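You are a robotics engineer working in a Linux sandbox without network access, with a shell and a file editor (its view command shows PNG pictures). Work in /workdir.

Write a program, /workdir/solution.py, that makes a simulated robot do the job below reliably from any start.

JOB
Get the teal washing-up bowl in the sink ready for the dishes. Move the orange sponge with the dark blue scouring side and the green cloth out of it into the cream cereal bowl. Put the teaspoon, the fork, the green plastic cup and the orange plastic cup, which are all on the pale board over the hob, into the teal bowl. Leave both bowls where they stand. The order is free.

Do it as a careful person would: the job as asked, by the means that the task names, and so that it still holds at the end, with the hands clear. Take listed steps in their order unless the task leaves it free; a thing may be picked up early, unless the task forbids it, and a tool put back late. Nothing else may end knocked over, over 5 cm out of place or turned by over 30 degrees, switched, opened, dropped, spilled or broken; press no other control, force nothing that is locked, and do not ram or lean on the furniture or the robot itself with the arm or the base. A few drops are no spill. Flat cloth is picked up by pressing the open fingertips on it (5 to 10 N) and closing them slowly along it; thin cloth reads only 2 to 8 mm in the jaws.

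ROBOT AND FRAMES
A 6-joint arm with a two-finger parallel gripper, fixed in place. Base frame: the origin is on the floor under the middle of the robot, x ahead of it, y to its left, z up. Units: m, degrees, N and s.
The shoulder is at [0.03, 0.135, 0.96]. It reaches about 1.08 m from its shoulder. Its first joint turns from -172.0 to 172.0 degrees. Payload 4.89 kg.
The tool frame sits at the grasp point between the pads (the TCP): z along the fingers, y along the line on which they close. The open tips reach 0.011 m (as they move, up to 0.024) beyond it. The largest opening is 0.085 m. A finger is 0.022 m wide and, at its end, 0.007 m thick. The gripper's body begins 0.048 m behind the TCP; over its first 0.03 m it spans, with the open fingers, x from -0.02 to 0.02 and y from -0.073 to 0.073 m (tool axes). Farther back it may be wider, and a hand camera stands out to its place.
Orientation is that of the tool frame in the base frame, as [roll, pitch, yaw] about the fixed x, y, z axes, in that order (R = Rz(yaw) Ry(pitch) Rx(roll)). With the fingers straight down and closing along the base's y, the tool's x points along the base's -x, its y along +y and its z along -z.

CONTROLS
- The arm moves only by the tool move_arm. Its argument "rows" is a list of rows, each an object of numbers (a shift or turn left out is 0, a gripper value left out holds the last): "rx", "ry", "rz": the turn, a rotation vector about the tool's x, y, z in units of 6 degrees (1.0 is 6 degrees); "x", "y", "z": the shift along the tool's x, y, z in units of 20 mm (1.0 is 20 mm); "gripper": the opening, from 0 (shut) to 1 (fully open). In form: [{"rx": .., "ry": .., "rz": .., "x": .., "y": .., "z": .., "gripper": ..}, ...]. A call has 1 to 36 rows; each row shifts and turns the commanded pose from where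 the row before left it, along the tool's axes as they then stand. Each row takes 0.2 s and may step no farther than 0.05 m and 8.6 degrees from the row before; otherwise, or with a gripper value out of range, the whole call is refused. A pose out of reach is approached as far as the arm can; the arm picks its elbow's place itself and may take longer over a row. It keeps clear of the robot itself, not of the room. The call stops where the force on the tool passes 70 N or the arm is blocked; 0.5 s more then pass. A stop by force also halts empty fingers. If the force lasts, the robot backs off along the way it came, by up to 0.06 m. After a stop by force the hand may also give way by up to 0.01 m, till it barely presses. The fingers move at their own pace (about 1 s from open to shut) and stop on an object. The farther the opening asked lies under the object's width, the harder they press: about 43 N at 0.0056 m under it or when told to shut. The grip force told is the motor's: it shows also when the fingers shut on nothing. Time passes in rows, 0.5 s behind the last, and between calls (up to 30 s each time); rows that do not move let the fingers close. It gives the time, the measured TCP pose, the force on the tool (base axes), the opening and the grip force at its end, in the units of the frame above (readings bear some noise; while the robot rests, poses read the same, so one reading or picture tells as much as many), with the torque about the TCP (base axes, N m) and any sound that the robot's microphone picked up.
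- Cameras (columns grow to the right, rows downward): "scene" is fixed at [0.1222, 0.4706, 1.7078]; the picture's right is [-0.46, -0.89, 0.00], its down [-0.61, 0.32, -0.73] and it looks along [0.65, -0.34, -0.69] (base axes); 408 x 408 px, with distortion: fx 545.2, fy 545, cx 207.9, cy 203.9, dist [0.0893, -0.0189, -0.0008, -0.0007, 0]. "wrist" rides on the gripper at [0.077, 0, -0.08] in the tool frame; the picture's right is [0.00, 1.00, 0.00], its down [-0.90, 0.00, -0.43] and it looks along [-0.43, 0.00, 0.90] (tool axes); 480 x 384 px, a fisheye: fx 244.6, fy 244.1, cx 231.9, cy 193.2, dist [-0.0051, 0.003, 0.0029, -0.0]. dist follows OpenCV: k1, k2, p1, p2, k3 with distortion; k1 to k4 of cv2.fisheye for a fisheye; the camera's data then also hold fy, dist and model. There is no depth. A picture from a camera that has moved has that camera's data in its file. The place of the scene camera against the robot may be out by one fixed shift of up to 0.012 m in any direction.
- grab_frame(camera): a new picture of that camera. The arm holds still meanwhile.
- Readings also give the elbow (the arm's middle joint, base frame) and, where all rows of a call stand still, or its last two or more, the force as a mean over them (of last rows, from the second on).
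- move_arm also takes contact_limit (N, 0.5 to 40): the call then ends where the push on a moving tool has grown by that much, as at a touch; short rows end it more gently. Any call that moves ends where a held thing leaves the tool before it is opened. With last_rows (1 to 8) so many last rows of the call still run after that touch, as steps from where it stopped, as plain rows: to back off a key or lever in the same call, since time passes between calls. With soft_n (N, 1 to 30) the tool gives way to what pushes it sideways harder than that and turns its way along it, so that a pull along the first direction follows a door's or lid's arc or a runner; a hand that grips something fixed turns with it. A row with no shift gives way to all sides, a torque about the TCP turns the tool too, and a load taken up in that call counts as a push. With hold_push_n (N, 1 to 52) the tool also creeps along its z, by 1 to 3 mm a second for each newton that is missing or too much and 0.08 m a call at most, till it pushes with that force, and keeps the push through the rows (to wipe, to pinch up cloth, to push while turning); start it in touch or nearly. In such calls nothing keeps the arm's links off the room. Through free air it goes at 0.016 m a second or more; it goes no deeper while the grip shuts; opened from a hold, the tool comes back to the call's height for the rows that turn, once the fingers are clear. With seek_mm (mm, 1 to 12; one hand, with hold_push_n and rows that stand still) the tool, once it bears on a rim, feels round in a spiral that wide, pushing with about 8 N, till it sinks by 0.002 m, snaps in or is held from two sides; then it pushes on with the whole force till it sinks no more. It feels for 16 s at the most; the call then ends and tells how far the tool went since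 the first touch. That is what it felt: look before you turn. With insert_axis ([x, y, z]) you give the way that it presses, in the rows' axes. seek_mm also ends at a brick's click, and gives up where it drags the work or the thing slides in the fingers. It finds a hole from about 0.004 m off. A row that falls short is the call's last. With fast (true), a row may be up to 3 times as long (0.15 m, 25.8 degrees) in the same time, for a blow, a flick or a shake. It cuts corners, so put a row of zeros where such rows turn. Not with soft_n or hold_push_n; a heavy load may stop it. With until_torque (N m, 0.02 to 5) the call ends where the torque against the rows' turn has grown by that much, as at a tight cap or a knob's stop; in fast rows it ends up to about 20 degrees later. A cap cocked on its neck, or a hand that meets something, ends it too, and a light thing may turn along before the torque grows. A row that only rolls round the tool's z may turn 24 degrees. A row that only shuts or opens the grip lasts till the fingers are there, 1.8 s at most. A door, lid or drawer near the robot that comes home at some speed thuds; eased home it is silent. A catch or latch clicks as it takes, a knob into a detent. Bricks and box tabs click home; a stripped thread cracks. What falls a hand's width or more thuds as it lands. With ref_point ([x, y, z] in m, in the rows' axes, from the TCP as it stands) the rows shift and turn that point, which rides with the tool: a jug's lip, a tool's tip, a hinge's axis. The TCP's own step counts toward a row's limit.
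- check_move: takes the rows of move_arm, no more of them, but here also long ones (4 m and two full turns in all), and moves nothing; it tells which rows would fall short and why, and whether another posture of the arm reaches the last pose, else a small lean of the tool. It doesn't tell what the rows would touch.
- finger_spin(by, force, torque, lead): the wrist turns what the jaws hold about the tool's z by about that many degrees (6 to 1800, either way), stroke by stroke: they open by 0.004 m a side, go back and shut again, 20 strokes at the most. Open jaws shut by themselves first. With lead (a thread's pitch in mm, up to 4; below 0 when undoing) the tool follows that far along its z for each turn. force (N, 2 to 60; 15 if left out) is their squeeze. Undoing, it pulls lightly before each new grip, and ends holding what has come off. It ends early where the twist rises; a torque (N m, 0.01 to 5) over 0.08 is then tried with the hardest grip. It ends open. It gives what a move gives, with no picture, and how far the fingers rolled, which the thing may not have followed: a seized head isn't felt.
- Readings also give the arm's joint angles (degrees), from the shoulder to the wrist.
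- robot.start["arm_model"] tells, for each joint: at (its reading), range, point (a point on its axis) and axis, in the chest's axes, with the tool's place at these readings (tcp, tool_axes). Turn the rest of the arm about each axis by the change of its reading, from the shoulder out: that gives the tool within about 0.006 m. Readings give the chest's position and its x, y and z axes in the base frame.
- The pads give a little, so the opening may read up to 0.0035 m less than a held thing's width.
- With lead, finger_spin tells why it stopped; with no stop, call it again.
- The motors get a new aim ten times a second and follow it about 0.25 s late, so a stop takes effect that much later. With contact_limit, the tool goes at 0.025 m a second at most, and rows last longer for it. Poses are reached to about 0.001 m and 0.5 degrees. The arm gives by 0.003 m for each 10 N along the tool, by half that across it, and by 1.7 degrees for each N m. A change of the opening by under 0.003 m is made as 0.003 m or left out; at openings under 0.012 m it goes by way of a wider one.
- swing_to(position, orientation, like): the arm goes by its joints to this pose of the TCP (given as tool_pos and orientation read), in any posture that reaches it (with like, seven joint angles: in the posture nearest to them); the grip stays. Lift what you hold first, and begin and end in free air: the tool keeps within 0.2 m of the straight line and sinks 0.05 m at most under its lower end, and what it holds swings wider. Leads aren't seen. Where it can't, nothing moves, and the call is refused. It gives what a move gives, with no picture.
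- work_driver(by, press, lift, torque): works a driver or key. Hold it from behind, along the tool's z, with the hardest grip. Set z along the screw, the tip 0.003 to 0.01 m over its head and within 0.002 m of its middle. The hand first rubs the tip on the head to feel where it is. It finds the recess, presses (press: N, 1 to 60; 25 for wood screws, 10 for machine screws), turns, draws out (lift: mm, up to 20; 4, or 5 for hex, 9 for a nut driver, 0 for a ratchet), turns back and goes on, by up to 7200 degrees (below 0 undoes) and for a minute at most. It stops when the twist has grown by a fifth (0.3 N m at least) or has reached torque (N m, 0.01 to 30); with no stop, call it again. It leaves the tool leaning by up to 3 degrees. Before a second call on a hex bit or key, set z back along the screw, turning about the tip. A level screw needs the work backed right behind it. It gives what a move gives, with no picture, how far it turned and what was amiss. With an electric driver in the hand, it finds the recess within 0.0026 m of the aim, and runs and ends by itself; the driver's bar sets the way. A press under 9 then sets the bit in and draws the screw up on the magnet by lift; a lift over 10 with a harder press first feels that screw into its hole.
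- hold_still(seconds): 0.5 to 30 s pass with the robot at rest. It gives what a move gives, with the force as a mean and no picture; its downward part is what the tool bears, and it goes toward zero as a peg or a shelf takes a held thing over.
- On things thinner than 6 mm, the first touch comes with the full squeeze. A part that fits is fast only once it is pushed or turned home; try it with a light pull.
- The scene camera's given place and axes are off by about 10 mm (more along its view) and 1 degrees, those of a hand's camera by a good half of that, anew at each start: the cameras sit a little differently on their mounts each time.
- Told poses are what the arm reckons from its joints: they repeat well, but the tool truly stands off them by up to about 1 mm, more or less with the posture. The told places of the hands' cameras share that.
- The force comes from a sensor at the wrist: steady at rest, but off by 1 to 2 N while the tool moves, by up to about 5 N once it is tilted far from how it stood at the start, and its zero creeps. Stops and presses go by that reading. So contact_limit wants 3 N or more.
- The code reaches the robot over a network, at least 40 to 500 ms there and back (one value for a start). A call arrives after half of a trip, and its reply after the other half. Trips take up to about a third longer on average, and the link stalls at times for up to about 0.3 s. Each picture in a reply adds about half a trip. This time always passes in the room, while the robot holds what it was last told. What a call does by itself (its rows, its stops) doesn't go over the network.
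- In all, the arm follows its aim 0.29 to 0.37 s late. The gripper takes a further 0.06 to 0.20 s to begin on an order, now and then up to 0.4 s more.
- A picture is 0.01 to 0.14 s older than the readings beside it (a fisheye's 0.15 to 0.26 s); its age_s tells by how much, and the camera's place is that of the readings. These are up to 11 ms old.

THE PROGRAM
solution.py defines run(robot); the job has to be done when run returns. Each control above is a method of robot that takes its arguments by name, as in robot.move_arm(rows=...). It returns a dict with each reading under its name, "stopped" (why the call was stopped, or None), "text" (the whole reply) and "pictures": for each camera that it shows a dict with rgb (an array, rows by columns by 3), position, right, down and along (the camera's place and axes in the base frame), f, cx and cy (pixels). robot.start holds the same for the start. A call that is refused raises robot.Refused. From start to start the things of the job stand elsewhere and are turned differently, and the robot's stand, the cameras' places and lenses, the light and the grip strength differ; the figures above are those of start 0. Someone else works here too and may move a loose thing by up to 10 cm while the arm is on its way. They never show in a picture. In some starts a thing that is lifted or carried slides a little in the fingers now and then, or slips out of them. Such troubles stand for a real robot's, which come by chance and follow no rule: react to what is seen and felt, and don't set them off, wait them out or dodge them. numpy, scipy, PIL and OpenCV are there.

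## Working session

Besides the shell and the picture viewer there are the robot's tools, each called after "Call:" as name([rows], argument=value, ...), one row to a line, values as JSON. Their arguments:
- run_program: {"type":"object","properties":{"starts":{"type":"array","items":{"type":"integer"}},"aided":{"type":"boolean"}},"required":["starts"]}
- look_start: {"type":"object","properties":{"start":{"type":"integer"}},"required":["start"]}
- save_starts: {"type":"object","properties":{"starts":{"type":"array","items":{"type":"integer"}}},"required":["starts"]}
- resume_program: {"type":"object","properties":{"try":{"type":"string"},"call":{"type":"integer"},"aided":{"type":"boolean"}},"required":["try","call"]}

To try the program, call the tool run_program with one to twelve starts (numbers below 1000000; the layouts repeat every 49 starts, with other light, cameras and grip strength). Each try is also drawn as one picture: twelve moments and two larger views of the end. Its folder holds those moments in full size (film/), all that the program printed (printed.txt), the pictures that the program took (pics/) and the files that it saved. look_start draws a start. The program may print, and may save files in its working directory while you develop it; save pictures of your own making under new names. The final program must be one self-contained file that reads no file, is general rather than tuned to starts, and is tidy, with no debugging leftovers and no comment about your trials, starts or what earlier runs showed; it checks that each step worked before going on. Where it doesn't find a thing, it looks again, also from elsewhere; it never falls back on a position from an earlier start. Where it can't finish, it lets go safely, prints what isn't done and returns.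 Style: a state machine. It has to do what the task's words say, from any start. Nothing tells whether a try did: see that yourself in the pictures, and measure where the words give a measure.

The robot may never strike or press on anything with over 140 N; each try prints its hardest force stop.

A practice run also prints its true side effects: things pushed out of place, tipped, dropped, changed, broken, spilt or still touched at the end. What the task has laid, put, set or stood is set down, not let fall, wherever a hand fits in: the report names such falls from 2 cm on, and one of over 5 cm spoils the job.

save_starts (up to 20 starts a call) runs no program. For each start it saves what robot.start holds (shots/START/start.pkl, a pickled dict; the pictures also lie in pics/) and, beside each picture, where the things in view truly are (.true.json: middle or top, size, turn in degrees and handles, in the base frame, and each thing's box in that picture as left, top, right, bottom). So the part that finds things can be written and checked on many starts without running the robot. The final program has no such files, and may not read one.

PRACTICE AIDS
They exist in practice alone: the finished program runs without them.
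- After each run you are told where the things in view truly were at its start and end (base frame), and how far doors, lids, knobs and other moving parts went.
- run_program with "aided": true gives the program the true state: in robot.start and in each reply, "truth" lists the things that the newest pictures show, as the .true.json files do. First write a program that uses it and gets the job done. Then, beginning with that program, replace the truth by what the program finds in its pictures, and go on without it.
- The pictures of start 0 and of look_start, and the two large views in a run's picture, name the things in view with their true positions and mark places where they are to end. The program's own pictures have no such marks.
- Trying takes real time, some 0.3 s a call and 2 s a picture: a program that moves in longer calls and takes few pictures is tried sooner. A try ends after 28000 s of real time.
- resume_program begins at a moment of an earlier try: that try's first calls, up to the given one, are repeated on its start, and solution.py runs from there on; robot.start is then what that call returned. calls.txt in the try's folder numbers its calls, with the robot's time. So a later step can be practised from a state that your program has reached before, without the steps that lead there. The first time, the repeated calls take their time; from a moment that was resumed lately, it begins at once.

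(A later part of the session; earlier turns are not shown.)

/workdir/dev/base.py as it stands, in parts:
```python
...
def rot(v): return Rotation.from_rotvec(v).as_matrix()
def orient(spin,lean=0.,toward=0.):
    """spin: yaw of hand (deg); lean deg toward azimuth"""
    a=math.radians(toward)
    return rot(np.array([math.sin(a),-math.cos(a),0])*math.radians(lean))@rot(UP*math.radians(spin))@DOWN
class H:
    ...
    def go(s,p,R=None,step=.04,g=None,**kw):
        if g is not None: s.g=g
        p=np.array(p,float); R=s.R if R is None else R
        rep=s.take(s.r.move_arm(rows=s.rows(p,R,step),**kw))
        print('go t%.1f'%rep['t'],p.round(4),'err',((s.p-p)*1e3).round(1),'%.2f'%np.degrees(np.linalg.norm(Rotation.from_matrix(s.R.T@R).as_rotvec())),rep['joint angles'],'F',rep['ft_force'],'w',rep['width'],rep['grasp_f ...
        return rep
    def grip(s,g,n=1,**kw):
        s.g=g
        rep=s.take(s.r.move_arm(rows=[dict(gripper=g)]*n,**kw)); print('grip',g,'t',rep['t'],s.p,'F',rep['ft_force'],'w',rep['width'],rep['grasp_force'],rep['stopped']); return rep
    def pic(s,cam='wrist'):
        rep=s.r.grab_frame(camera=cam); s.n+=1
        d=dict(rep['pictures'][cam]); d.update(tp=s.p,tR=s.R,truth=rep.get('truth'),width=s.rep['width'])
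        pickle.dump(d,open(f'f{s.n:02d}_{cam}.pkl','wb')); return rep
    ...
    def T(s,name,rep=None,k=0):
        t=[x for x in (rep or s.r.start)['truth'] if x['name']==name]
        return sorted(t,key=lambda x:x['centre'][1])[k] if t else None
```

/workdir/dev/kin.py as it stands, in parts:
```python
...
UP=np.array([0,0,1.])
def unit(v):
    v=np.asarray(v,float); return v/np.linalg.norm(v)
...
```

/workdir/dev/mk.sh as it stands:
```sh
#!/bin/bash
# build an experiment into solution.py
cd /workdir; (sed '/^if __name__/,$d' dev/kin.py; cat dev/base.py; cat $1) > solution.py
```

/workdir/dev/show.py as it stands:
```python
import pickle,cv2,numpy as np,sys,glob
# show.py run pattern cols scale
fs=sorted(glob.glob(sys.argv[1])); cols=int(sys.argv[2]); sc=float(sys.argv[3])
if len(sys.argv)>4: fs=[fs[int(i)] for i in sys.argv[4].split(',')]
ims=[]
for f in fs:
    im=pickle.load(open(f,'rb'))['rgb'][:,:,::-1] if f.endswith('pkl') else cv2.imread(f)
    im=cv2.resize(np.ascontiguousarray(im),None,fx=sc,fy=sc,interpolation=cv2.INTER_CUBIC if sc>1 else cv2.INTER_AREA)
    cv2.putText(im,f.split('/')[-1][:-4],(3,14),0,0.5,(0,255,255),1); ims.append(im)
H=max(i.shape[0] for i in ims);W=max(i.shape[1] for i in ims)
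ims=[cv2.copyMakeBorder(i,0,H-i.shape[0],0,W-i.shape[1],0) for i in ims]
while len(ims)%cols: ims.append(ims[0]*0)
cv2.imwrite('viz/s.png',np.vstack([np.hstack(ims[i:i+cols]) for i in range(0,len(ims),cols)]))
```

View /workdir/viz/s.png

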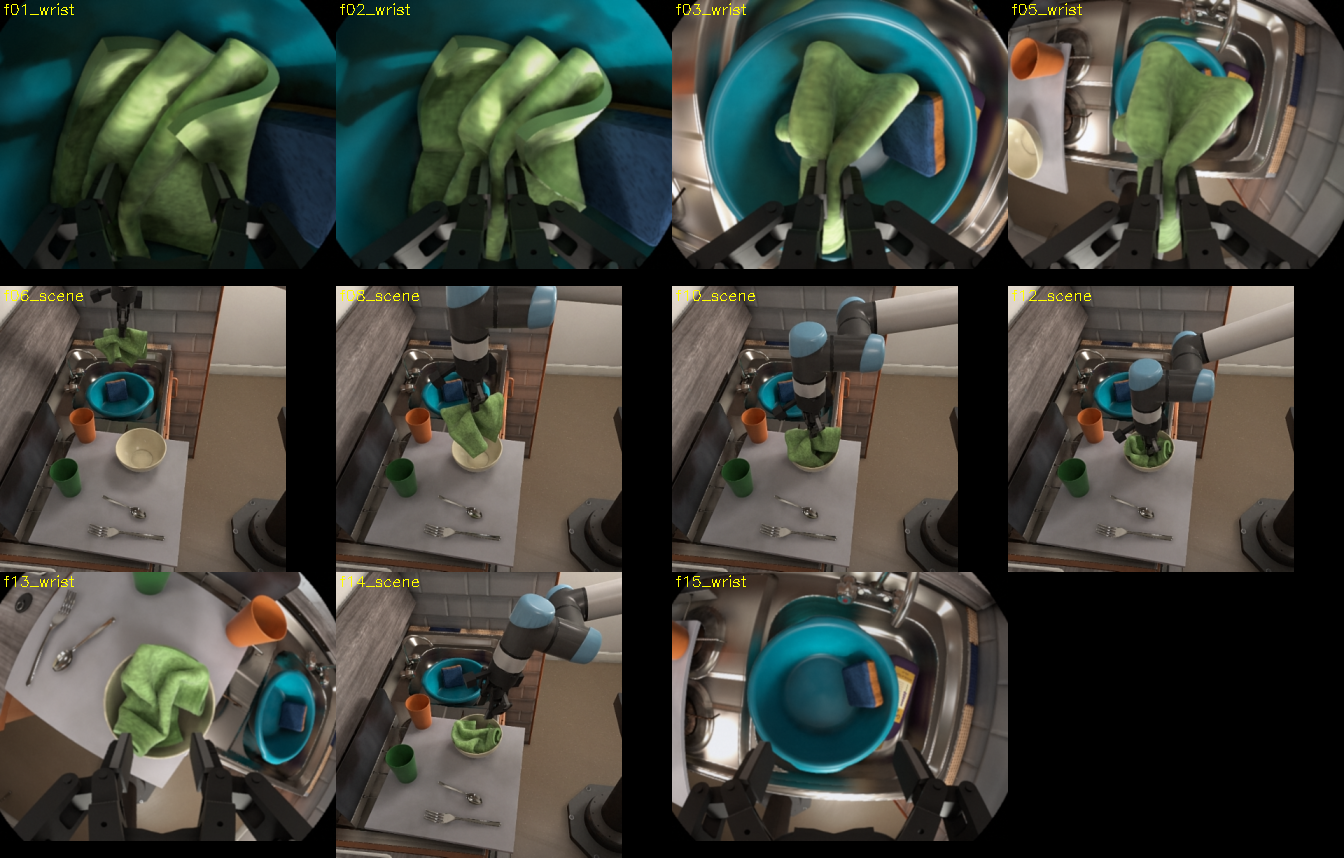

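```bash
cd /workdir; tail -3 runs/006_start4/calls.txt | cut -c1-200; cp runs/006_start4/calls.txt /tmp/; cat > dev/e3.py <<'E'
def run(robot):
    print(list(robot.start.keys()))
    if 'arm_model' not in robot.start:
        robot.start['arm_model']=pickle.load(open('/workdir/shots/4/start.pkl','rb'))['arm_model']
    h=H(robot)
    W=np.array([.816,-.161,0]); b=np.array([.682,.187,0])
    u=unit([.072,.031,.002]); v=unit([.0185,-.0425,.071]); n=np.cross(u,v); n*=np.sign(n[2]); c=np.array([.845,-.23,.819])
    z=-unit([0,0,1]); y=u*np.array([1,1,0]); y=unit(y); x=np.cross(y,z)
    print(x)
    if x[1]<0: x=-x;y=-y
    R=np.column_stack([x,y,z])
    p=c+v*.018
    h.go([p[0]-.04,p[1]+.02,1.0],R,g=1)
    h.go(p+[0,0,.06],R); h.pic()
    h.go(p,R,contact_limit=5); h.pic()
    for w in (.07,.06,.05): h.grip(w/.085,2)
    print(h.T('scouring sponge',h.pic()))
    h.go(p+[-.01,.025,.06],R,step=.02)
    h.go([p[0]-.06,p[1]+.06,1.08],R,step=.02); print(h.T('scouring sponge',h.pic()));h.pic('scene')
    R2=rot(y*math.radians(30)*np.sign(np.cross(n,UP)@y))@R
    h.go(b+[0,0,1.08],R2,step=.02); print(h.T('scouring sponge',h.pic()));h.pic('scene')
    h.go(b+[0,0,.95],R2,contact_limit=5); print(h.T('scouring sponge',h.pic()));h.pic('scene')
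    h.grip(1,2)
    h.go(h.p+[0,0,.1]); r=h.pic(); print(h.T('scouring sponge',r),h.T('microfibre cloth',r));h.pic('scene')
    R=orient(-100)
    h.go(W+[-.03,0,1.08],R,g=0)
    h.go(W+[0,0,.9],R);h.pic()
    for r in (0,.04,.055,.065,.075,.085,.095,.105):
        h.go(W+[0,-r,.82 if r<.07 else .9],R)
        h.go(W+[0,-r,.77],R,contact_limit=3)
        print('PROBE',r,h.p[2]-.024)
        h.go(h.p+[0,.003,.03],R)
    h.go(W+[-.03,0,1.0],R);h.pic()
E
dev/mk.sh dev/e3.py
```

```text
28 46.6 s grab_frame
29 49.4 s move_arm
30 49.5 s grab_frame
```

Call:
resume_program(try="006_start4", call=30, aided=true)

```text
start 4: the program ran to its end; ended at 127 s after 52 calls; force stops 0; side effects: sponge is still touched; picture: runs/007_start4/film.png
truly, at the start (base frame, m): scouring sponge middle [0.845, -0.229, 0.819]; cereal bowl middle [0.682, 0.187, 0.946], turned -51.0 degrees; microfibre cloth middle [0.824, -0.138, 0.792], its own corners [[0.768, -0.074, 0.842], [0.739, -0.21, 0.805], [0.875, -0.146, 0.812], [0.897, -0.11, 0.824]], 41% lying open; teaspoon middle [0.711, 0.346, 0.919], turned 158.0 degrees; washing-up bowl middle [0.816, -0.16, 0.824], turned -87.0 degrees; fork middle [0.69, 0.42, 0.923], turned 0.0 degrees; plastic cup middle [0.874, 0.111, 0.962], turned 174.0 degrees; plastic cup middle [0.87, 0.305, 0.962], turned 151.0 degrees
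truly, at the end (base frame, m): scouring sponge middle [0.799, -0.126, 0.991]; cereal bowl middle [0.676, 0.2, 0.946], turned -51.0 degrees; microfibre cloth middle [0.676, 0.197, 0.951], its own corners [[0.652, 0.197, 0.923], [0.645, 0.141, 0.976], [0.711, 0.146, 0.974], [0.694, 0.195, 0.922]], 23% lying open; teaspoon middle [0.711, 0.346, 0.919], turned 158.0 degrees; washing-up bowl middle [0.824, -0.176, 0.824], turned -91.0 degrees; fork middle [0.69, 0.42, 0.923], turned 0.0 degrees; plastic cup middle [0.874, 0.111, 0.962], turned 174.0 degrees; plastic cup middle [0.87, 0.305, 0.962], turned 151.0 degrees; tap spout middle [0.99, -0.215, 0.982], turned to -1.1 degrees (shut 0.0, open 90.0); hot tap middle [1.001, -0.167, 0.876], turned to 0.0 degrees (shut 0.0, open 120.0); washing-up liquid bottle middle [0.82, -0.315, 0.795], turned 81.0 degrees; cold tap middle [1.001, -0.269, 0.877], turned to 0.0 degrees (shut 0.0, open 120.0); spout hinge middle [1.023, -0.217, 0.879], turned to 0.0 degrees (shut 0.0, open 88.0); folding leaf middle [1.079, 0.0, 1.091], turned to -0.0 degrees (shut 0.0, open 165.0); worktop lid middle [1.115, -0.003, 1.049], turned to 97.0 degrees (shut 0.0, open 97.0)
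truly, parts that move: tap spout turns from 0 (shut) to 90 (open) degrees: 0 at the start, -1.1 to 0 on the way, -1.1 at the end; hot tap turns from 0 (shut) to 120 (open) degrees: 0 at the start, 0 to 0 on the way, 0 at the end; spout hinge turns from 0 (shut) to 88 (open) degrees: 0 at the start, 0 to 0 on the way, 0 at the end; cold tap turns from 0 (shut) to 120 (open) degrees: 0 at the start, 0 to 0 on the way, 0 at the end; folding leaf turns from 0 (shut) to 165 (open) degrees: -0 at the start, -0 to -0 on the way, -0 at the end; worktop lid turns from 0 (shut) to 97 (open) degrees: 97 at the start, 97 to 97 on the way, 97 at the end; front ring knob turns from 0 (shut) to 150 (open) degrees: 0 at the start, 0 to 0 on the way, 0 at the end; flame guard turns from 0 (shut) to 94 (open) degrees: 94 at the start, 94 to 94 on the way, 94 at the end
 0.3 -0.2] 0.10 [-27.0, 45.9, 0.0, 61.0, 106.9, 90.0, 73.0] F [-0.8, 0.2, 0.0] w 0.0072 25.2 None []
go t107.5 [ 0.816 -0.236  0.77 ] err [ 0.5 -0.6 34.6] 0.40 [-27.1, 51.4, 0.0, 65.6, 117.0, 90.0, 72.5] F [0.5, -0.3, 2.1] w 0.0072 25.1 stopped in row 4: the force on the tool changed by as much as was asked; the commanded pose now lies on the row's line, as far along as the tool got []
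PROBE 0.075 0.7806
go t108.4 [ 0.8165 -0.2336  0.8346] err [-0.5  0.8  0. ] 0.42 [-26.7, 49.2, 0.0, 65.1, 114.6, 90.4, 73.4] F [-0.6, 0.0, 0.2] w 0.0072 25.5 None []
go t109.6 [ 0.816 -0.246  0.9  ] err [-0.3 -0.2  0.2] 0.22 [-27.8, 46.4, 0.0, 60.1, 106.4, 90.0, 72.4] F [-0.2, 0.1, -0.3] w 0.0072 25.0 None []
go t113.7 [ 0.816 -0.246  0.77 ] err [ 0.7 -0.3 54.1] 0.10 [-27.7, 50.6, 0.0, 64.1, 114.6, 90.0, 72.4] F [-0.6, -0.3, 0.6] w 0.0072 25.3 stopped in row 3: the force on the tool changed by as much as was asked; the commanded pose now lies on the row's line, as far along as the tool got []
PROBE 0.085 0.8001
go t114.6 [ 0.8167 -0.2433  0.8541] err [-0.3  0.3  0.3] 0.41 [-27.5, 48.6, 0.0, 63.0, 111.5, 90.0, 72.1] F [-0.5, 0.3, 0.2] w 0.0072 25.0 None []
go t115.8 [ 0.816 -0.256  0.9  ] err [ 0.2 -0.2 -0.1] 0.17 [-28.4, 47.0, 0.0, 59.0, 105.8, 90.0, 71.7] F [-0.6, 0.2, 0.3] w 0.0072 25.1 None []
go t119.4 [ 0.816 -0.256  0.77 ] err [ 0.3  0.  65. ] 0.17 [-28.4, 50.4, 0.0, 62.7, 112.9, 90.0, 71.8] F [-0.9, 0.3, 0.3] w 0.0072 25.2 stopped in row 3: the force on the tool changed by as much as was asked; the commanded pose now lies on the row's line, as far along as the tool got []
PROBE 0.095 0.8109999999999999
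go t120.3 [ 0.8163 -0.253   0.865 ] err [-0.2 -0.2  0.9] 0.22 [-28.2, 48.3, 0.0, 61.8, 110.2, 90.0, 72.0] F [0.0, 0.2, 0.4] w 0.0072 25.0 None []
go t121.3 [ 0.816 -0.266  0.9  ] err [-0.7  0.3 -0.4] 0.14 [-29.0, 47.2, 0.0, 58.7, 106.0, 89.9, 71.1] F [-0.1, 0.2, 0.3] w 0.0072 25.2 None []
go t124.0 [ 0.816 -0.266  0.77 ] err [-0.1 -0.2 88.4] 0.32 [-29.0, 49.4, 0.0, 61.1, 110.5, 90.0, 70.7] F [-0.5, 0.0, 0.3] w 0.0072 25.4 stopped in row 2: the force on the tool changed by as much as was asked; the commanded pose now lies on the row's line, as far along as the tool got []
PROBE 0.105 0.8344
go t124.9 [ 0.8159 -0.2632  0.8884] err [0.2 0.6 0.1] 0.14 [-28.8, 47.7, 0.0, 59.5, 107.3, 90.0, 71.4] F [-0.3, 0.4, 0.2] w 0.0072 24.4 None []
go t126.5 [ 0.786 -0.161  1.   ] err [0.9 0.1 0.2] 0.24 [-22.8, 35.2, 0.0, 64.4, 99.8, 90.1, 77.3] F [-0.2, 0.3, -0.3] w 0.0072 25.7 None []
```

```bash
cd /workdir; cut -c1-190 runs/007_start4/printed.txt | sed -e 's/\[[-0-9., ]*, 0.0, [-0-9., ]*\] F/F/' | head -32; python dev/show.py 'runs/007_start4/f[0-9]*.pkl' 4 0.7
```

```text
['stopped', 'text', 't', 'tool_pos', 'orientation', 'ft_force', 'torque', 'width', 'grasp_force', 'joint angles', 'elbow', 'chest position', 'chest axes', 'taken', 'truth', 'pictures', 'arm_
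[-0.39545835  0.91848391  0.        ]
go t53.1 [ 0.8089 -0.219   1.    ] err [ 0.7  0.8 -0.1] 0.38 F [-0.7, 0.5, 0.4] w 0.0851 0.1 None []
go t54.4 [ 0.8489 -0.239   0.8941] err [-0.1 -0.4  0.9] 0.42 F [-0.3, 0.0, 0.2] w 0.0851 0.0 None []
go t57.8 [ 0.8489 -0.239   0.8341] err [-0.3  0.2  6.4] 0.42 F [-0.5, 0.1, 1.9] w 0.0851 0.2 stopped in row 2: the force on the tool changed by as
grip 0.823529411764706 t 59.6 [ 0.8487 -0.2399  0.8413] F [0.0, -0.5, 2.3] w 0.0691 5.0 None
grip 0.7058823529411764 t 61.2 [ 0.8488 -0.24    0.8416] F [0.0, -0.8, 3.5] w 0.0608 5.7 None
grip 0.5882352941176471 t 62.7 [ 0.849  -0.2397  0.8423] F [-0.1, -0.8, 4.0] w 0.0517 7.2 None
{'name': 'scouring sponge', 'centre': [0.846, -0.232, 0.814], 'corners': [[0.879, -0.245, 0.846], [0.875, -0.199, 0.779], [0.799, -0.23, 0.787], [0.833, -0.266, 0.846]], 'top_z': 0.858}
go t64.2 [ 0.8389 -0.214   0.8941] err [ 0.1  0.9 -1.1] 0.30 F [0.1, -0.3, 0.0] w 0.0511 6.3 None []
go t66.9 [ 0.7889 -0.179   1.08  ] err [-1.1 -0.5 -0.6] 0.22 F [-0.2, -0.1, -0.4] w 0.0511 6.3 None []
{'name': 'scouring sponge', 'centre': [0.785, -0.172, 1.046], 'corners': [[0.817, -0.185, 1.083], [0.814, -0.138, 1.01], [0.738, -0.169, 1.009], [0.773, -0.205, 1.082]], 'top_z': 1.091}
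go t71.9 [0.682 0.187 1.08 ] err [-0.7 -0.2 -1.2] 0.27 F [-0.5, -0.5, 0.2] w 0.0511 6.1 None []
{'name': 'scouring sponge', 'centre': [0.672, 0.208, 1.053], 'corners': [[0.711, 0.181, 1.073], [0.695, 0.256, 1.032], [0.62, 0.225, 1.032], [0.666, 0.162, 1.072]], 'top_z': 1.092}
go t77.6 [0.682 0.187 0.95 ] err [ 0.3 -0.9 21.3] 0.23 F [0.5, -2.4, 2.5] w 0.0517 7.2 stopped in row 4: the force on the tool changed by as much as
{'name': 'scouring sponge', 'centre': [0.672, 0.211, 0.968], 'corners': [[0.713, 0.181, 0.964], [0.694, 0.261, 0.964], [0.618, 0.229, 0.974], [0.666, 0.161, 0.962]], 'top_z': 0.993}
grip 1 t 79.6 [0.682  0.1871 0.9705] F [0.1, 0.1, -0.2] w 0.0851 0.0 None
go t80.9 [0.682  0.1871 1.0705] err [-1.1  0.   0.5] 0.14 F [-0.4, -0.3, -0.2] w 0.0851 0.2 None []
{'name': 'scouring sponge', 'centre': [0.674, 0.206, 1.073], 'corners': [[0.727, 0.182, 1.078], [0.696, 0.26, 1.067], [0.621, 0.232, 1.069], [0.652, 0.153, 1.074]], 'top_z': 1.098} {'name': 
go t83.9 [ 0.786 -0.161  1.08 ] err [ 0.8  0.2 -0.4] 0.37 F [-0.5, 0.2, 0.4] w 0.0072 25.3 None []
go t85.7 [ 0.816 -0.161  0.9  ] err [ 0.9  0.5 -0.3] 0.14 F [-0.8, 0.2, 0.4] w 0.0072 24.9 None []
go t86.9 [ 0.816 -0.161  0.82 ] err [0.5 0.1 0.9] 0.22 F [-0.9, -0.3, 1.1] w 0.0072 24.9 None []
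go t88.9 [ 0.816 -0.161  0.77 ] err [-0.3 -0.4 29.1] 0.17 F [0.1, -0.4, 2.7] w 0.0072 25.0 stopped in row 2: the force on the tool changed by as m
PROBE 0 0.7751
go t89.8 [ 0.8157 -0.1584  0.8291] err [-0.1  0.3 -0.7] 0.17 F [-0.1, -0.4, 0.0] w 0.0072 24.9 None []
go t91.0 [ 0.816 -0.201  0.82 ] err [1.  0.  0.2] 0.14 F [-0.5, 0.0, 0.3] w 0.0072 24.9 None []
go t92.9 [ 0.816 -0.201  0.77 ] err [ 0.6 -0.4 29. ] 0.22 F [0.2, -0.8, 2.3] w 0.0072 25.0 stopped in row 2: the force on the tool changed by as m
PROBE 0.04 0.775
go t93.8 [ 0.8166 -0.1984  0.829 ] err [-0.7  0.6 -0.5] 0.54 F [-0.2, -0.1, -0.1] w 0.0072 25.3 None []
go t94.8 [ 0.816 -0.216  0.82 ] err [-0.3 -0.3  0.4] 0.24 F [-0.4, 0.3, 0.4] w 0.0072 25.0 None []
go t96.7 [ 0.816 -0.216  0.77 ] err [ 0.7 -0.9 29. ] 0.30 F [0.2, -0.5, 2.3] w 0.0072 24.6 stopped in row 2: the force on the tool changed by as m
PROBE 0.055 0.775
```

View /workdir/viz/s.png

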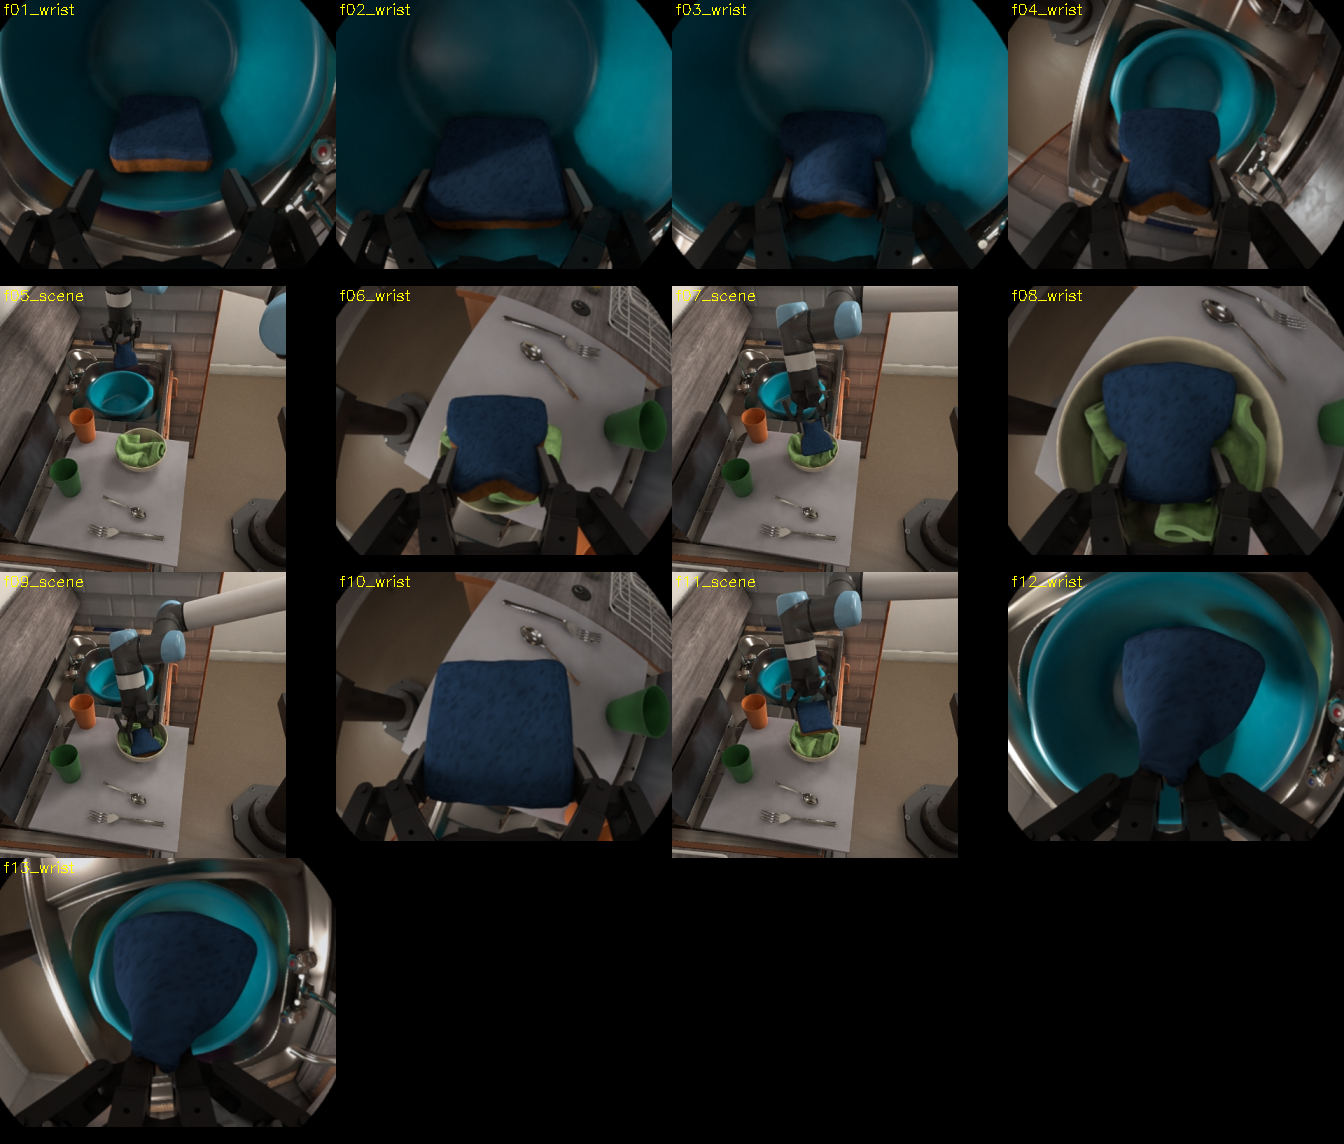

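```bash
cd /workdir; cat > dev/cam.py <<'E'
import numpy as np, cv2, pickle
from scipy.spatial.transform import Rotation
from scipy.optimize import least_squares
def proj(p,P,off=np.zeros(6)):
    A=np.array([p['right'],p['down'],p['along']],float); u,_,vt=np.linalg.svd(A); A=u@vt
    c=(np.asarray(P,float)-p['position'])@A.T
    c=(c-off[:3])@Rotation.from_rotvec(off[3:]).as_matrix()
    k=p['dist']
    if p['model']=='fisheye':
        r=np.hypot(c[...,0],c[...,1])+1e-12; t=np.arctan2(r,c[...,2]); s=t*(1+k[0]*t**2+k[1]*t**4+k[2]*t**6+k[3]*t**8)/r
        x,y=c[...,0]*s,c[...,1]*s
    else:
        a,b=c[...,0]/c[...,2],c[...,1]/c[...,2]; r2=a*a+b*b; g=1+k[0]*r2+k[1]*r2**2+k[4]*r2**3
        x=a*g+2*k[2]*a*b+k[3]*(r2+2*a*a); y=b*g+k[2]*(r2+2*b*b)+2*k[3]*a*b
    return np.stack([p['cx']+p['f']*x,p['cy']+p['fy']*y],-1)
def ring(c,r,z,n=48):
    a=np.arange(n)*2*np.pi/n; return np.column_stack([c[0]+r*np.cos(a),c[1]+r*np.sin(a),np.full(n,z)])
def load(f): return pickle.load(open(f,'rb'))
E
cat > dev/geo.py <<'E'
import sys; sys.path.insert(0,'dev')
from cam import *
import glob
fs=sorted(glob.glob('runs/005_start4/f*wrist.pkl')); ps=[load(f) for f in fs]
D=np.array([[np.cos(a),np.sin(a)] for a in np.arange(32)*np.pi/16])
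obj={'g':((.87,.305),.912,1.012,(45,75),90),'o':((.874,.111),.912,1.012,(5,16),140),'c':((.682,.187),.912,.98,(17,30),45),'t':((.816,-.1605),.77,.876,(84,102),150)}
use={'g':[1],'o':[0,1,2],'c':[0,2],'t':[0,2,3,5,6]}
obs=[]
for k,(c,z0,z1,hr,sm) in obj.items():
    for i in use[k]:
        p=ps[i]; hsv=cv2.cvtColor(cv2.resize(p['rgb'],None,fx=3,fy=3,interpolation=cv2.INTER_LINEAR),cv2.COLOR_RGB2HSV)
        m=((hsv[...,0]>=hr[0])&(hsv[...,0]<=hr[1])&(hsv[...,1]>sm)&(hsv[...,2]>(90 if k=='c' else 45 if k=='t' else 25))).astype(np.uint8)
        m=cv2.morphologyEx(m,cv2.MORPH_OPEN,np.ones((7,7)))
        n,l,st,ce=cv2.connectedComponentsWithStats(m); u=proj(p,np.array([*c,z1]))*3
        j=min([j for j in range(1,n) if st[j,4]>3000],key=lambda j:np.linalg.norm(ce[j]-u))
        pts=(np.argwhere(l==j)[:,::-1]+.5)/3-.5
        obs.append((k,i,(pts@D.T).max(0)))
def model(k,x):
    c,z0,z1=obj[k][:3]
    if k in'go': return np.vstack([ring(c,x[6],z0),ring(c,x[7],z1)])
    if k=='c': return np.vstack([ring(c,x[8],z1)])
    return ring(c,x[9],x[10])
def res(x): return np.concatenate([h-(proj(ps[i],model(k,x),x[:6])@D.T).max(0) for k,i,h in obs])
r=least_squares(res,[0]*6+[.027,.036,.074,.128,.874],loss='cauchy',f_scale=.7); x=r.x
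print((x[:3]*1e3).round(1),np.degrees(x[3:6]).round(2),x[6:].round(4))
for (k,i,h),e in zip(obs,r.fun.reshape(-1,32)): print(k,i,np.median(abs(e)).round(2),e.min().round(1),e.max().round(1))
np.save('dev/off4.npy',x[:6])
# rectified views for measuring
def rect(p,x0,x1,y0,y1,z,s,off):
    X,Y=np.meshgrid(np.arange(x1,x0,-s),np.arange(y1,y0,-s),indexing='ij'); uv=proj(p,np.stack([X,Y,X*0+z],-1),off).astype(np.float32)
    return cv2.remap(p['rgb'][:,:,::-1],uv[...,0],uv[...,1],cv2.INTER_CUBIC)
a=rect(ps[1],.56,.84,.27,.47,.917,.0004,x[:6])
for g in range(0,700,25): cv2.line(a,(0,g),(6 if g%125 else 16,g),(0,255,255))
p=load('runs/006_start4/f15_wrist.pkl'); b=cv2.resize(p['rgb'][:,:,::-1],None,fx=3,fy=3,interpolation=cv2.INTER_CUBIC)
for rr,z in((.065,.775),(.075,.775),(x[9],x[10])):
    for q in proj(p,ring((.816,-.1605),rr,z),x[:6]): cv2.circle(b,tuple(((q+.5)*3).astype(int)),1,(0,255,255),-1)
cv2.imwrite('viz/s.png',np.hstack([a[:700],b[0:700,330:1100]]))
E
python dev/geo.py
```

```text
[2.  4.1 1.4] [0.95 0.04 0.35] [0.0259 0.0384 0.0752 0.1323 0.8689]
g 1 1.75 -8.3 1.0
o 0 0.39 -1.1 1.3
o 1 0.22 -1.5 1.0
o 2 0.66 -2.6 2.5
c 0 1.01 -2.1 2.2
c 2 0.18 -1.1 0.6
t 0 0.85 -0.9 3.4
t 2 1.8 -2.4 3.9
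t 3 1.42 -2.3 5.8
t 5 1.01 -1.6 6.0
t 6 0.98 -2.3 7.3
```

View /workdir/viz/s.png

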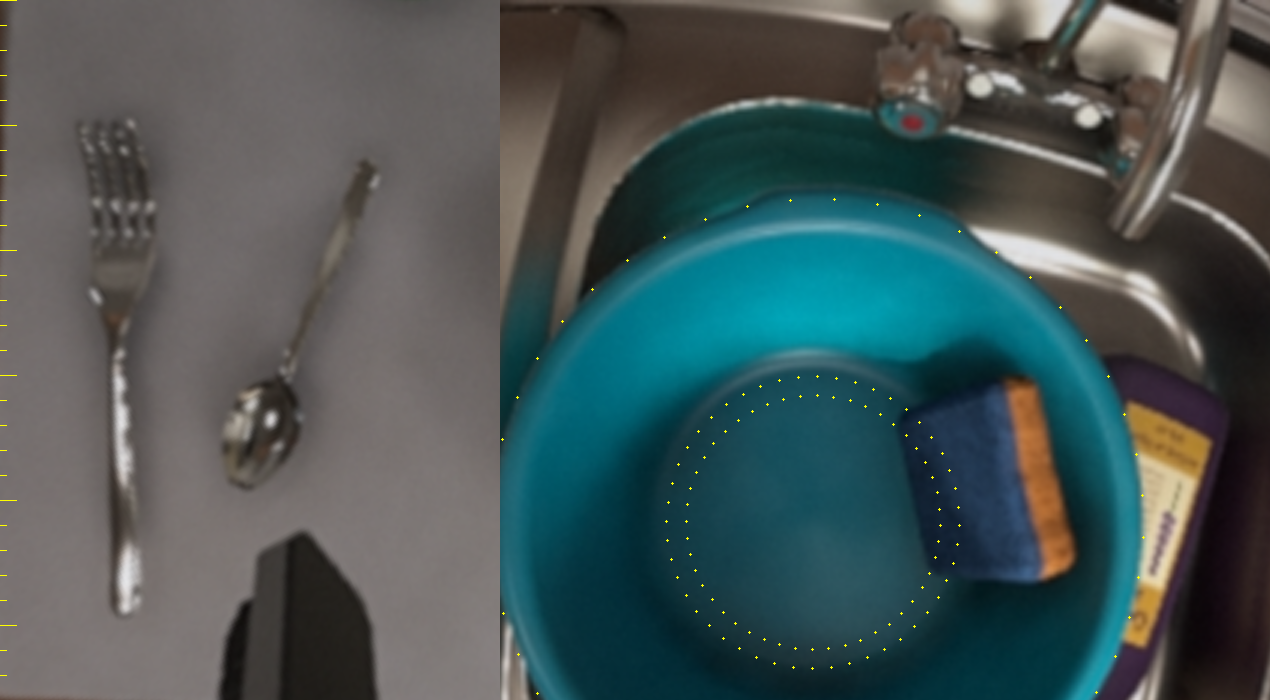

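```bash
cd /workdir; cat > dev/geo2.py <<'E'
import sys; sys.path.insert(0,'dev')
from cam import *
off=np.load('dev/off4.npy')
ps=[load(f) for f in ['runs/005_start4/f06_wrist.pkl','runs/005_start4/f08_wrist.pkl','runs/005_start4/f10_wrist.pkl','runs/005_start4/f12_wrist.pkl','runs/006_start4/f15_wrist.pkl','runs/007_start4/f01_wrist.pkl']]
D=np.array([[np.cos(a),np.sin(a)] for a in np.arange(32)*np.pi/16])
obs=[];obo=[]
for p in ps:
    hsv=cv2.cvtColor(cv2.resize(p['rgb'],None,fx=3,fy=3,interpolation=cv2.INTER_LINEAR),cv2.COLOR_RGB2HSV)
    o=(hsv[...,0]<18)&(hsv[...,0]>3)&(hsv[...,1]>130); bl=(hsv[...,0]>102)&(hsv[...,0]<122)&(hsv[...,1]>70)
    m=cv2.morphologyEx(cv2.morphologyEx((o|bl).astype(np.uint8),cv2.MORPH_OPEN,np.ones((5,5))),cv2.MORPH_CLOSE,np.ones((13,13)))
    n,l,st,ce=cv2.connectedComponentsWithStats(m); u=(proj(p,np.array([.845,-.229,.83]),off)*3).astype(int); j=l[u[1],u[0]]
    pts=(np.argwhere(l==j)[:,::-1]+.5)/3-.5; obs.append((pts@D.T).max(0))
C=np.array([[i,j,k] for i in(-.5,.5) for j in(-.5,.5) for k in(-.5,.5)])
u=np.array([.072,.031,.002]);u/=np.linalg.norm(u);v=np.array([.0185,-.0425,.071]);v-=u*(u@v);v/=np.linalg.norm(v);R0=np.column_stack([u,v,np.cross(u,v)])
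def box(x): return x[:3]+((C*x[6:9])@(Rotation.from_rotvec(x[3:6]).as_matrix()@R0).T)
def res(x): return np.concatenate([(h-(proj(p,box(x),off)@D.T).max(0))*(1 if i>3 else .5) for i,(p,h) in enumerate(zip(ps,obs))])
r=least_squares(res,[.845,-.229,.819,0,0,0,.078,.085,.025],loss='cauchy',f_scale=1,x_scale=[.01]*3+[.1]*3+[.01]*3); print(r.x.round(4),np.median(abs(r.fun)))
B=box(r.x); print(B.round(3), np.hypot(B[:,0]-.816,B[:,1]+.161).round(3))
ims=[]
for p in ps:
    b=cv2.resize(p['rgb'][:,:,::-1],None,fx=3,fy=3,interpolation=cv2.INTER_CUBIC); b=(255*(b/255)**.7).astype(np.uint8)
    U=((proj(p,B,off)+.5)*3).astype(int)
    for q in U: cv2.circle(b,tuple(q),2,(0,255,255),-1)
    c=U.mean(0).astype(int); b=cv2.copyMakeBorder(b,300,300,300,300,0); ims.append(cv2.resize(b[c[1]+70:c[1]+530,c[0]+70:c[0]+530],(330,330)))
cv2.imwrite('viz/s.png',np.vstack([np.hstack(ims[:3]),np.hstack(ims[3:])]))
# spout tip
pts=[(ps[0],(306,61)),(ps[2],(377,254)),(ps[4],((1128-500+330)/3,232/3))]
print('tip',least_squares(lambda X:np.concatenate([proj(p,X,off)-q for p,q in pts]),[.95,-.21,.98]).x)
E
python dev/geo2.py
```

```text
[ 0.8447 -0.2292  0.8234 -0.2865 -0.0798 -0.0141  0.0793  0.0808  0.0223] 0.6824458317512594
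[[ 0.799 -0.224  0.788]
 [ 0.807 -0.244  0.782]
 [ 0.809 -0.245  0.866]
 [ 0.817 -0.265  0.86 ]
 [ 0.872 -0.194  0.787]
 [ 0.881 -0.214  0.781]
 [ 0.882 -0.214  0.865]
 [ 0.89  -0.234  0.859]] [0.065 0.084 0.084 0.104 0.065 0.083 0.085 0.104]
tip [ 0.90816514 -0.21604882  0.98358662]
```

View /workdir/viz/s.png

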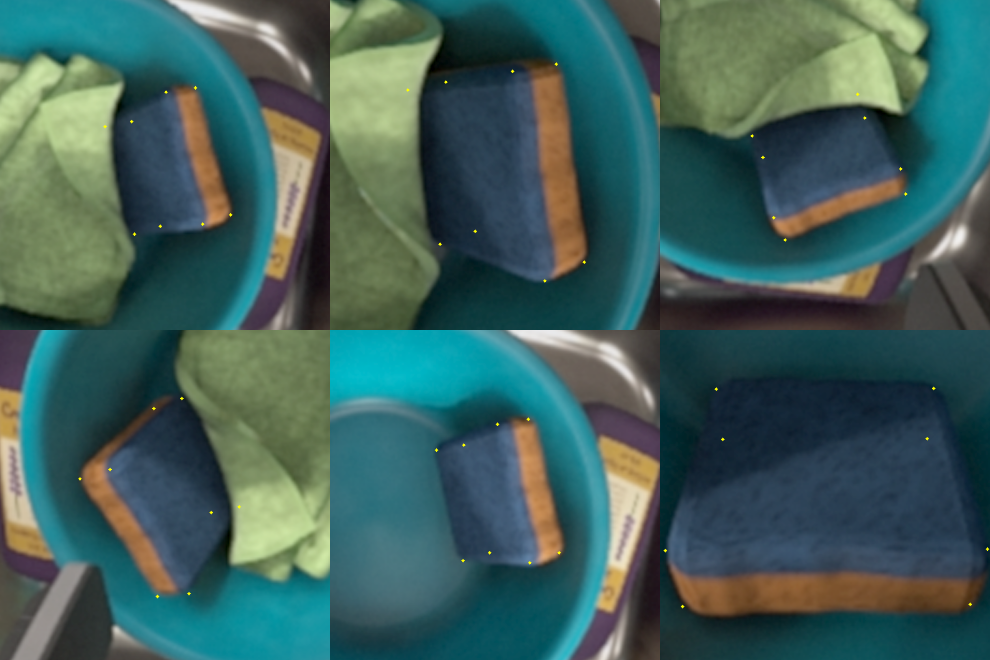

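```bash
cd /workdir; python - <<'E'
s=open('dev/base.py').read()
s=s.replace("""print('go t%.1f'%rep['t'],p.round(4),'err',((s.p-p)*1e3).round(1),'%.2f'%np.degrees(np.linalg.norm(Rotation.from_matrix(s.R.T@R).as_rotvec())),rep['joint angles'],'F',rep['ft_force'],'w',rep['width'],rep['grasp_force'],rep['stopped'],list(rep.get('pictures',{})))""",
"""(rep['stopped'] or np.linalg.norm(s.p-p)>.003) and print('go',p.round(3),'at',s.p,'F',rep['ft_force'],'w',rep['width'],str(rep['stopped'])[:70])""")
s+='''    def tell(s,name,k=0):
        r=s.pic()
        for x in r['truth']:
            if x['name']==name: print(s.n,name,{a:b for a,b in x.items() if a in('centre','yaw','tilt','top_z','corners')})
'''
open('dev/base.py','w').write(s)
E
cat > dev/e4.py <<'E'
def run(robot):
    h=H(robot)
    W=np.array([.816,-.161,0]); b=np.array([.682,.187,0])
    top=np.array([.8495,-.2395,.8625]); out=unit([.39,-.92,0])
    h.go([.72,-.16,1.05],orient(-80,10,0))
    R=orient(23,8,23)
    p=top-out*.005
    h.go(p+[-.03,0,.1],R,g=.04/.085)
    h.go(p+UP*.03,R); h.pic()
    p=p-out*.006-UP*.008
    h.go(p,R,contact_limit=3); h.pic()
    for w in (.02,.01): h.grip(w/.085,1)
    h.tell('scouring sponge')
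    h.go(p+[-.03,.02,.09],R,step=.02)
    h.go([p[0]-.1,p[1]+.06,1.1],orient(0),step=.02); h.tell('scouring sponge');h.pic('scene')
    R2=orient(0,40,90)
    h.go(b+[0,-.022,1.1],R2,step=.02); h.tell('scouring sponge');h.pic('scene')
    h.go(b+[0,-.022,.98],R2,contact_limit=3); h.tell('scouring sponge');h.pic('scene')
    h.grip(.04/.085,1); h.tell('scouring sponge')
    h.go(h.p-R2[:,2]*.05,step=.01);h.go(h.p+UP*.06); h.tell('scouring sponge');h.pic('scene')
    h.go(b+[0,0,1.06],orient(0),g=0)
    h.go(b+[0,0,.97],contact_limit=3); h.go(b+[0,0,1.08]);h.tell('scouring sponge');h.pic('scene')
    # cutlery
    for name,c,yaw,dy in (('teaspoon',(.711,.346),158-180,0),('fork',(.69,.42),0,0)):
        R=orient(yaw); c=np.array([*c,0])
        h.go(c+UP*1.06,R,g=.03/.085); h.go(c+UP*.96);h.pic()
        h.go(c+UP*.92,contact_limit=3); h.go(h.p+UP*.003,step=.003)
        h.grip(0,1); h.go(c+UP*1.08,step=.02); h.tell(name)
        h.go(W+[-.03,.03,1.06],orient(-80),step=.03); h.go(W+UP*.9,orient(-90),step=.02);h.tell(name)
        h.go(W+UP*.79,contact_limit=3); h.tell(name)
        h.grip(.03/.085,1); h.go(W+UP*.9);h.go(W+[-.03,0,1.0],orient(-120,15,0)); h.tell(name); h.go(W+[-.06,.03,1.08],orient(-60))
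    for c,dx in (((.874,.111),.048),((.87,.305),-.048)):
        c=np.array([*c,0]); R=orient(-160,25,20)
        h.go(c+[-.08,0,1.1],orient(-110,15,10),g=1);h.go(c+[-.03,-.01,1.05],R);h.pic()
        h.go(c+UP*.99,contact_limit=4);h.pic()
        for w in (.07,.066): h.grip(w/.085,1)
        h.go(c+[-.02,0,1.03],step=.02); h.tell('plastic cup')
        R=orient(-175,25,5)
        h.go(c+[-.03,0,1.11],step=.02);h.go(W+[dx-.02,.03,1.11],R,step=.03); h.go(W+[dx,0,.89],step=.02);h.pic()
        h.go(W+[dx,0,.84],contact_limit=3); h.grip(1,1); h.go(h.p+[-.02,0,.06]); h.go(W+[-.05,.02,1.05]);h.tell('plastic cup');h.pic('scene')
    h.go([.55,0,1.2],orient(-170,30,0),g=0)
    h.go([.55,0,1.3],orient(-170,95,0));h.pic()
    h.go([.55,.25,1.3],orient(-165,95,15));h.pic()
    h.go([.55,.25,1.1],orient(-165,95,15));h.pic()
E
dev/mk.sh dev/e4.py
```

```text
(no output)
```

Call:
resume_program(try="006_start4", call=30, aided=true)

```text
start 4: the program ran to its end; ended at 215 s after 111 calls; force stops 0; side effects: none; picture: runs/008_start4/film.png
truly, at the start (base frame, m): scouring sponge middle [0.845, -0.229, 0.819]; cereal bowl middle [0.682, 0.187, 0.946], turned -51.0 degrees; microfibre cloth middle [0.824, -0.138, 0.792], its own corners [[0.768, -0.074, 0.842], [0.739, -0.21, 0.805], [0.875, -0.146, 0.812], [0.897, -0.11, 0.824]], 41% lying open; teaspoon middle [0.711, 0.346, 0.919], turned 158.0 degrees; washing-up bowl middle [0.816, -0.16, 0.824], turned -87.0 degrees; fork middle [0.69, 0.42, 0.923], turned 0.0 degrees; plastic cup middle [0.874, 0.111, 0.962], turned 174.0 degrees; plastic cup middle [0.87, 0.305, 0.962], turned 151.0 degrees
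truly, at the end (base frame, m): scouring sponge middle [0.676, 0.209, 0.989]; cereal bowl middle [0.683, 0.187, 0.946], turned -53.0 degrees; microfibre cloth middle [0.684, 0.196, 0.951], its own corners [[0.659, 0.203, 0.923], [0.654, 0.134, 0.955], [0.701, 0.128, 0.959], [0.703, 0.202, 0.922]], 24% lying open; teaspoon middle [0.815, -0.157, 0.781], turned 89.0 degrees; washing-up bowl middle [0.817, -0.16, 0.824], turned -87.0 degrees; fork middle [0.816, -0.161, 0.816], turned -90.0 degrees; plastic cup middle [0.863, -0.161, 0.824], turned 159.0 degrees; plastic cup middle [0.768, -0.162, 0.824], turned 135.0 degrees; hob cover board middle [0.737, 0.279, 0.906], turned -93.0 degrees
truly, parts that move: tap spout turns from 0 (shut) to 90 (open) degrees: 0 at the start, 0 to 0 on the way, 0 at the end; hot tap turns from 0 (shut) to 120 (open) degrees: 0 at the start, 0 to 0 on the way, 0 at the end; cold tap turns from 0 (shut) to 120 (open) degrees: 0 at the start, 0 to 0 on the way, 0 at the end; spout hinge turns from 0 (shut) to 88 (open) degrees: 0 at the start, 0 to 0 on the way, 0 at the end; folding leaf turns from 0 (shut) to 165 (open) degrees: -0 at the start, -0 to -0 on the way, -0 at the end; worktop lid turns from 0 (shut) to 97 (open) degrees: 97 at the start, 97 to 97 on the way, 97 at the end; flame guard turns from 0 (shut) to 94 (open) degrees: 94 at the start, 94 to 94 on the way, 94 at the end; rear ring knob turns from 0 (shut) to 150 (open) degrees: 0 at the start, 0 to 0 on the way, 0 at the end
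 0.0301 0.0 None
19 teaspoon {'centre': [0.815, -0.161, 0.781], 'yaw': 90.0, 'tilt': 0}
go [0.69 0.42 0.92] at [0.6904 0.4205 0.936 ] F [-0.1, -0.2, 1.8] w 0.0301 stopped in row 2: the force on the tool changed by as much as was aske
grip 0 t 127.2 [0.6901 0.4204 0.9385] F [-0.1, 0.0, 0.5] w 0.0076 41.1 None
21 fork {'centre': [0.69, 0.42, 1.065], 'yaw': 0.0, 'tilt': 0}
go [ 0.786 -0.131  1.06 ] at [ 0.7893 -0.1309  1.0606] F [0.2, 0.0, -0.5] w 0.0076 None
22 fork {'centre': [0.816, -0.161, 0.884], 'yaw': -90.0, 'tilt': 0}
go [ 0.816 -0.161  0.79 ] at [ 0.8164 -0.1614  0.8321] F [0.1, -0.2, 1.0] w 0.0076 stopped in row 3: the force on the tool changed by as much as was aske
23 fork {'centre': [0.816, -0.161, 0.816], 'yaw': -90.0, 'tilt': 0}
grip 0.3529411764705882 t 142.1 [ 0.8164 -0.1614  0.8322] F [-0.7, 0.0, 1.2] w 0.0301 0.0 None
24 fork {'centre': [0.816, -0.161, 0.816], 'yaw': -90.0, 'tilt': 5}
grip 0.823529411764706 t 158.8 [0.8746 0.1109 0.9893] F [-1.4, 0.2, 0.5] w 0.0713 2.3 None
grip 0.7764705882352941 t 160.1 [0.8746 0.1109 0.9892] F [-1.5, -0.1, 0.5] w 0.0716 23.2 None
27 plastic cup {'centre': [0.853, 0.111, 1.004], 'yaw': 174.0, 'tilt': 0}
27 plastic cup {'centre': [0.87, 0.305, 0.962], 'yaw': 151.0, 'tilt': 0}
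go [ 0.864 -0.161  0.84 ] at [ 0.864  -0.1615  0.8515] F [-0.7, -0.2, 1.3] w 0.0716 stopped in row 2: the force on the tool changed by as much as was aske
grip 1 t 173.0 [ 0.8639 -0.1615  0.8515] F [-1.1, -0.3, 0.3] w 0.0851 0.2 None
29 plastic cup {'centre': [0.863, -0.161, 0.824], 'yaw': 159.0, 'tilt': 0}
29 plastic cup {'centre': [0.87, 0.305, 0.962], 'yaw': 151.0, 'tilt': 0}
grip 0.823529411764706 t 188.2 [0.8699 0.3046 0.99  ] F [-1.1, -0.3, 0.7] w 0.0716 3.4 None
grip 0.7764705882352941 t 189.3 [0.8698 0.3046 0.99  ] F [-1.3, -0.4, 0.7] w 0.072 22.8 None
33 plastic cup {'centre': [0.863, -0.161, 0.824], 'yaw': 159.0, 'tilt': 0}
33 plastic cup {'centre': [0.85, 0.305, 1.002], 'yaw': 150.0, 'tilt': 0}
go [ 0.768 -0.161  0.84 ] at [ 0.7681 -0.1613  0.8521] F [-1.2, -0.6, 0.8] w 0.072 stopped in row 2: the force on the tool changed by as much as was aske
grip 1 t 203.4 [ 0.7681 -0.1613  0.8522] F [-1.0, -0.6, 0.2] w 0.0851 0.1 None
35 plastic cup {'centre': [0.863, -0.161, 0.824], 'yaw': 159.0, 'tilt': 0}
35 plastic cup {'centre': [0.768, -0.162, 0.824], 'yaw': 135.0, 'tilt': 0}
go [0.55 0.25 1.3 ] at [0.5505 0.1678 1.3   ] F [-2.0, -1.5, -1.5] w 0.0 None
go [0.55 0.25 1.1 ] at [0.5509 0.2091 1.1998] F [-3.2, -1.9, -1.3] w 0.0 None
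```

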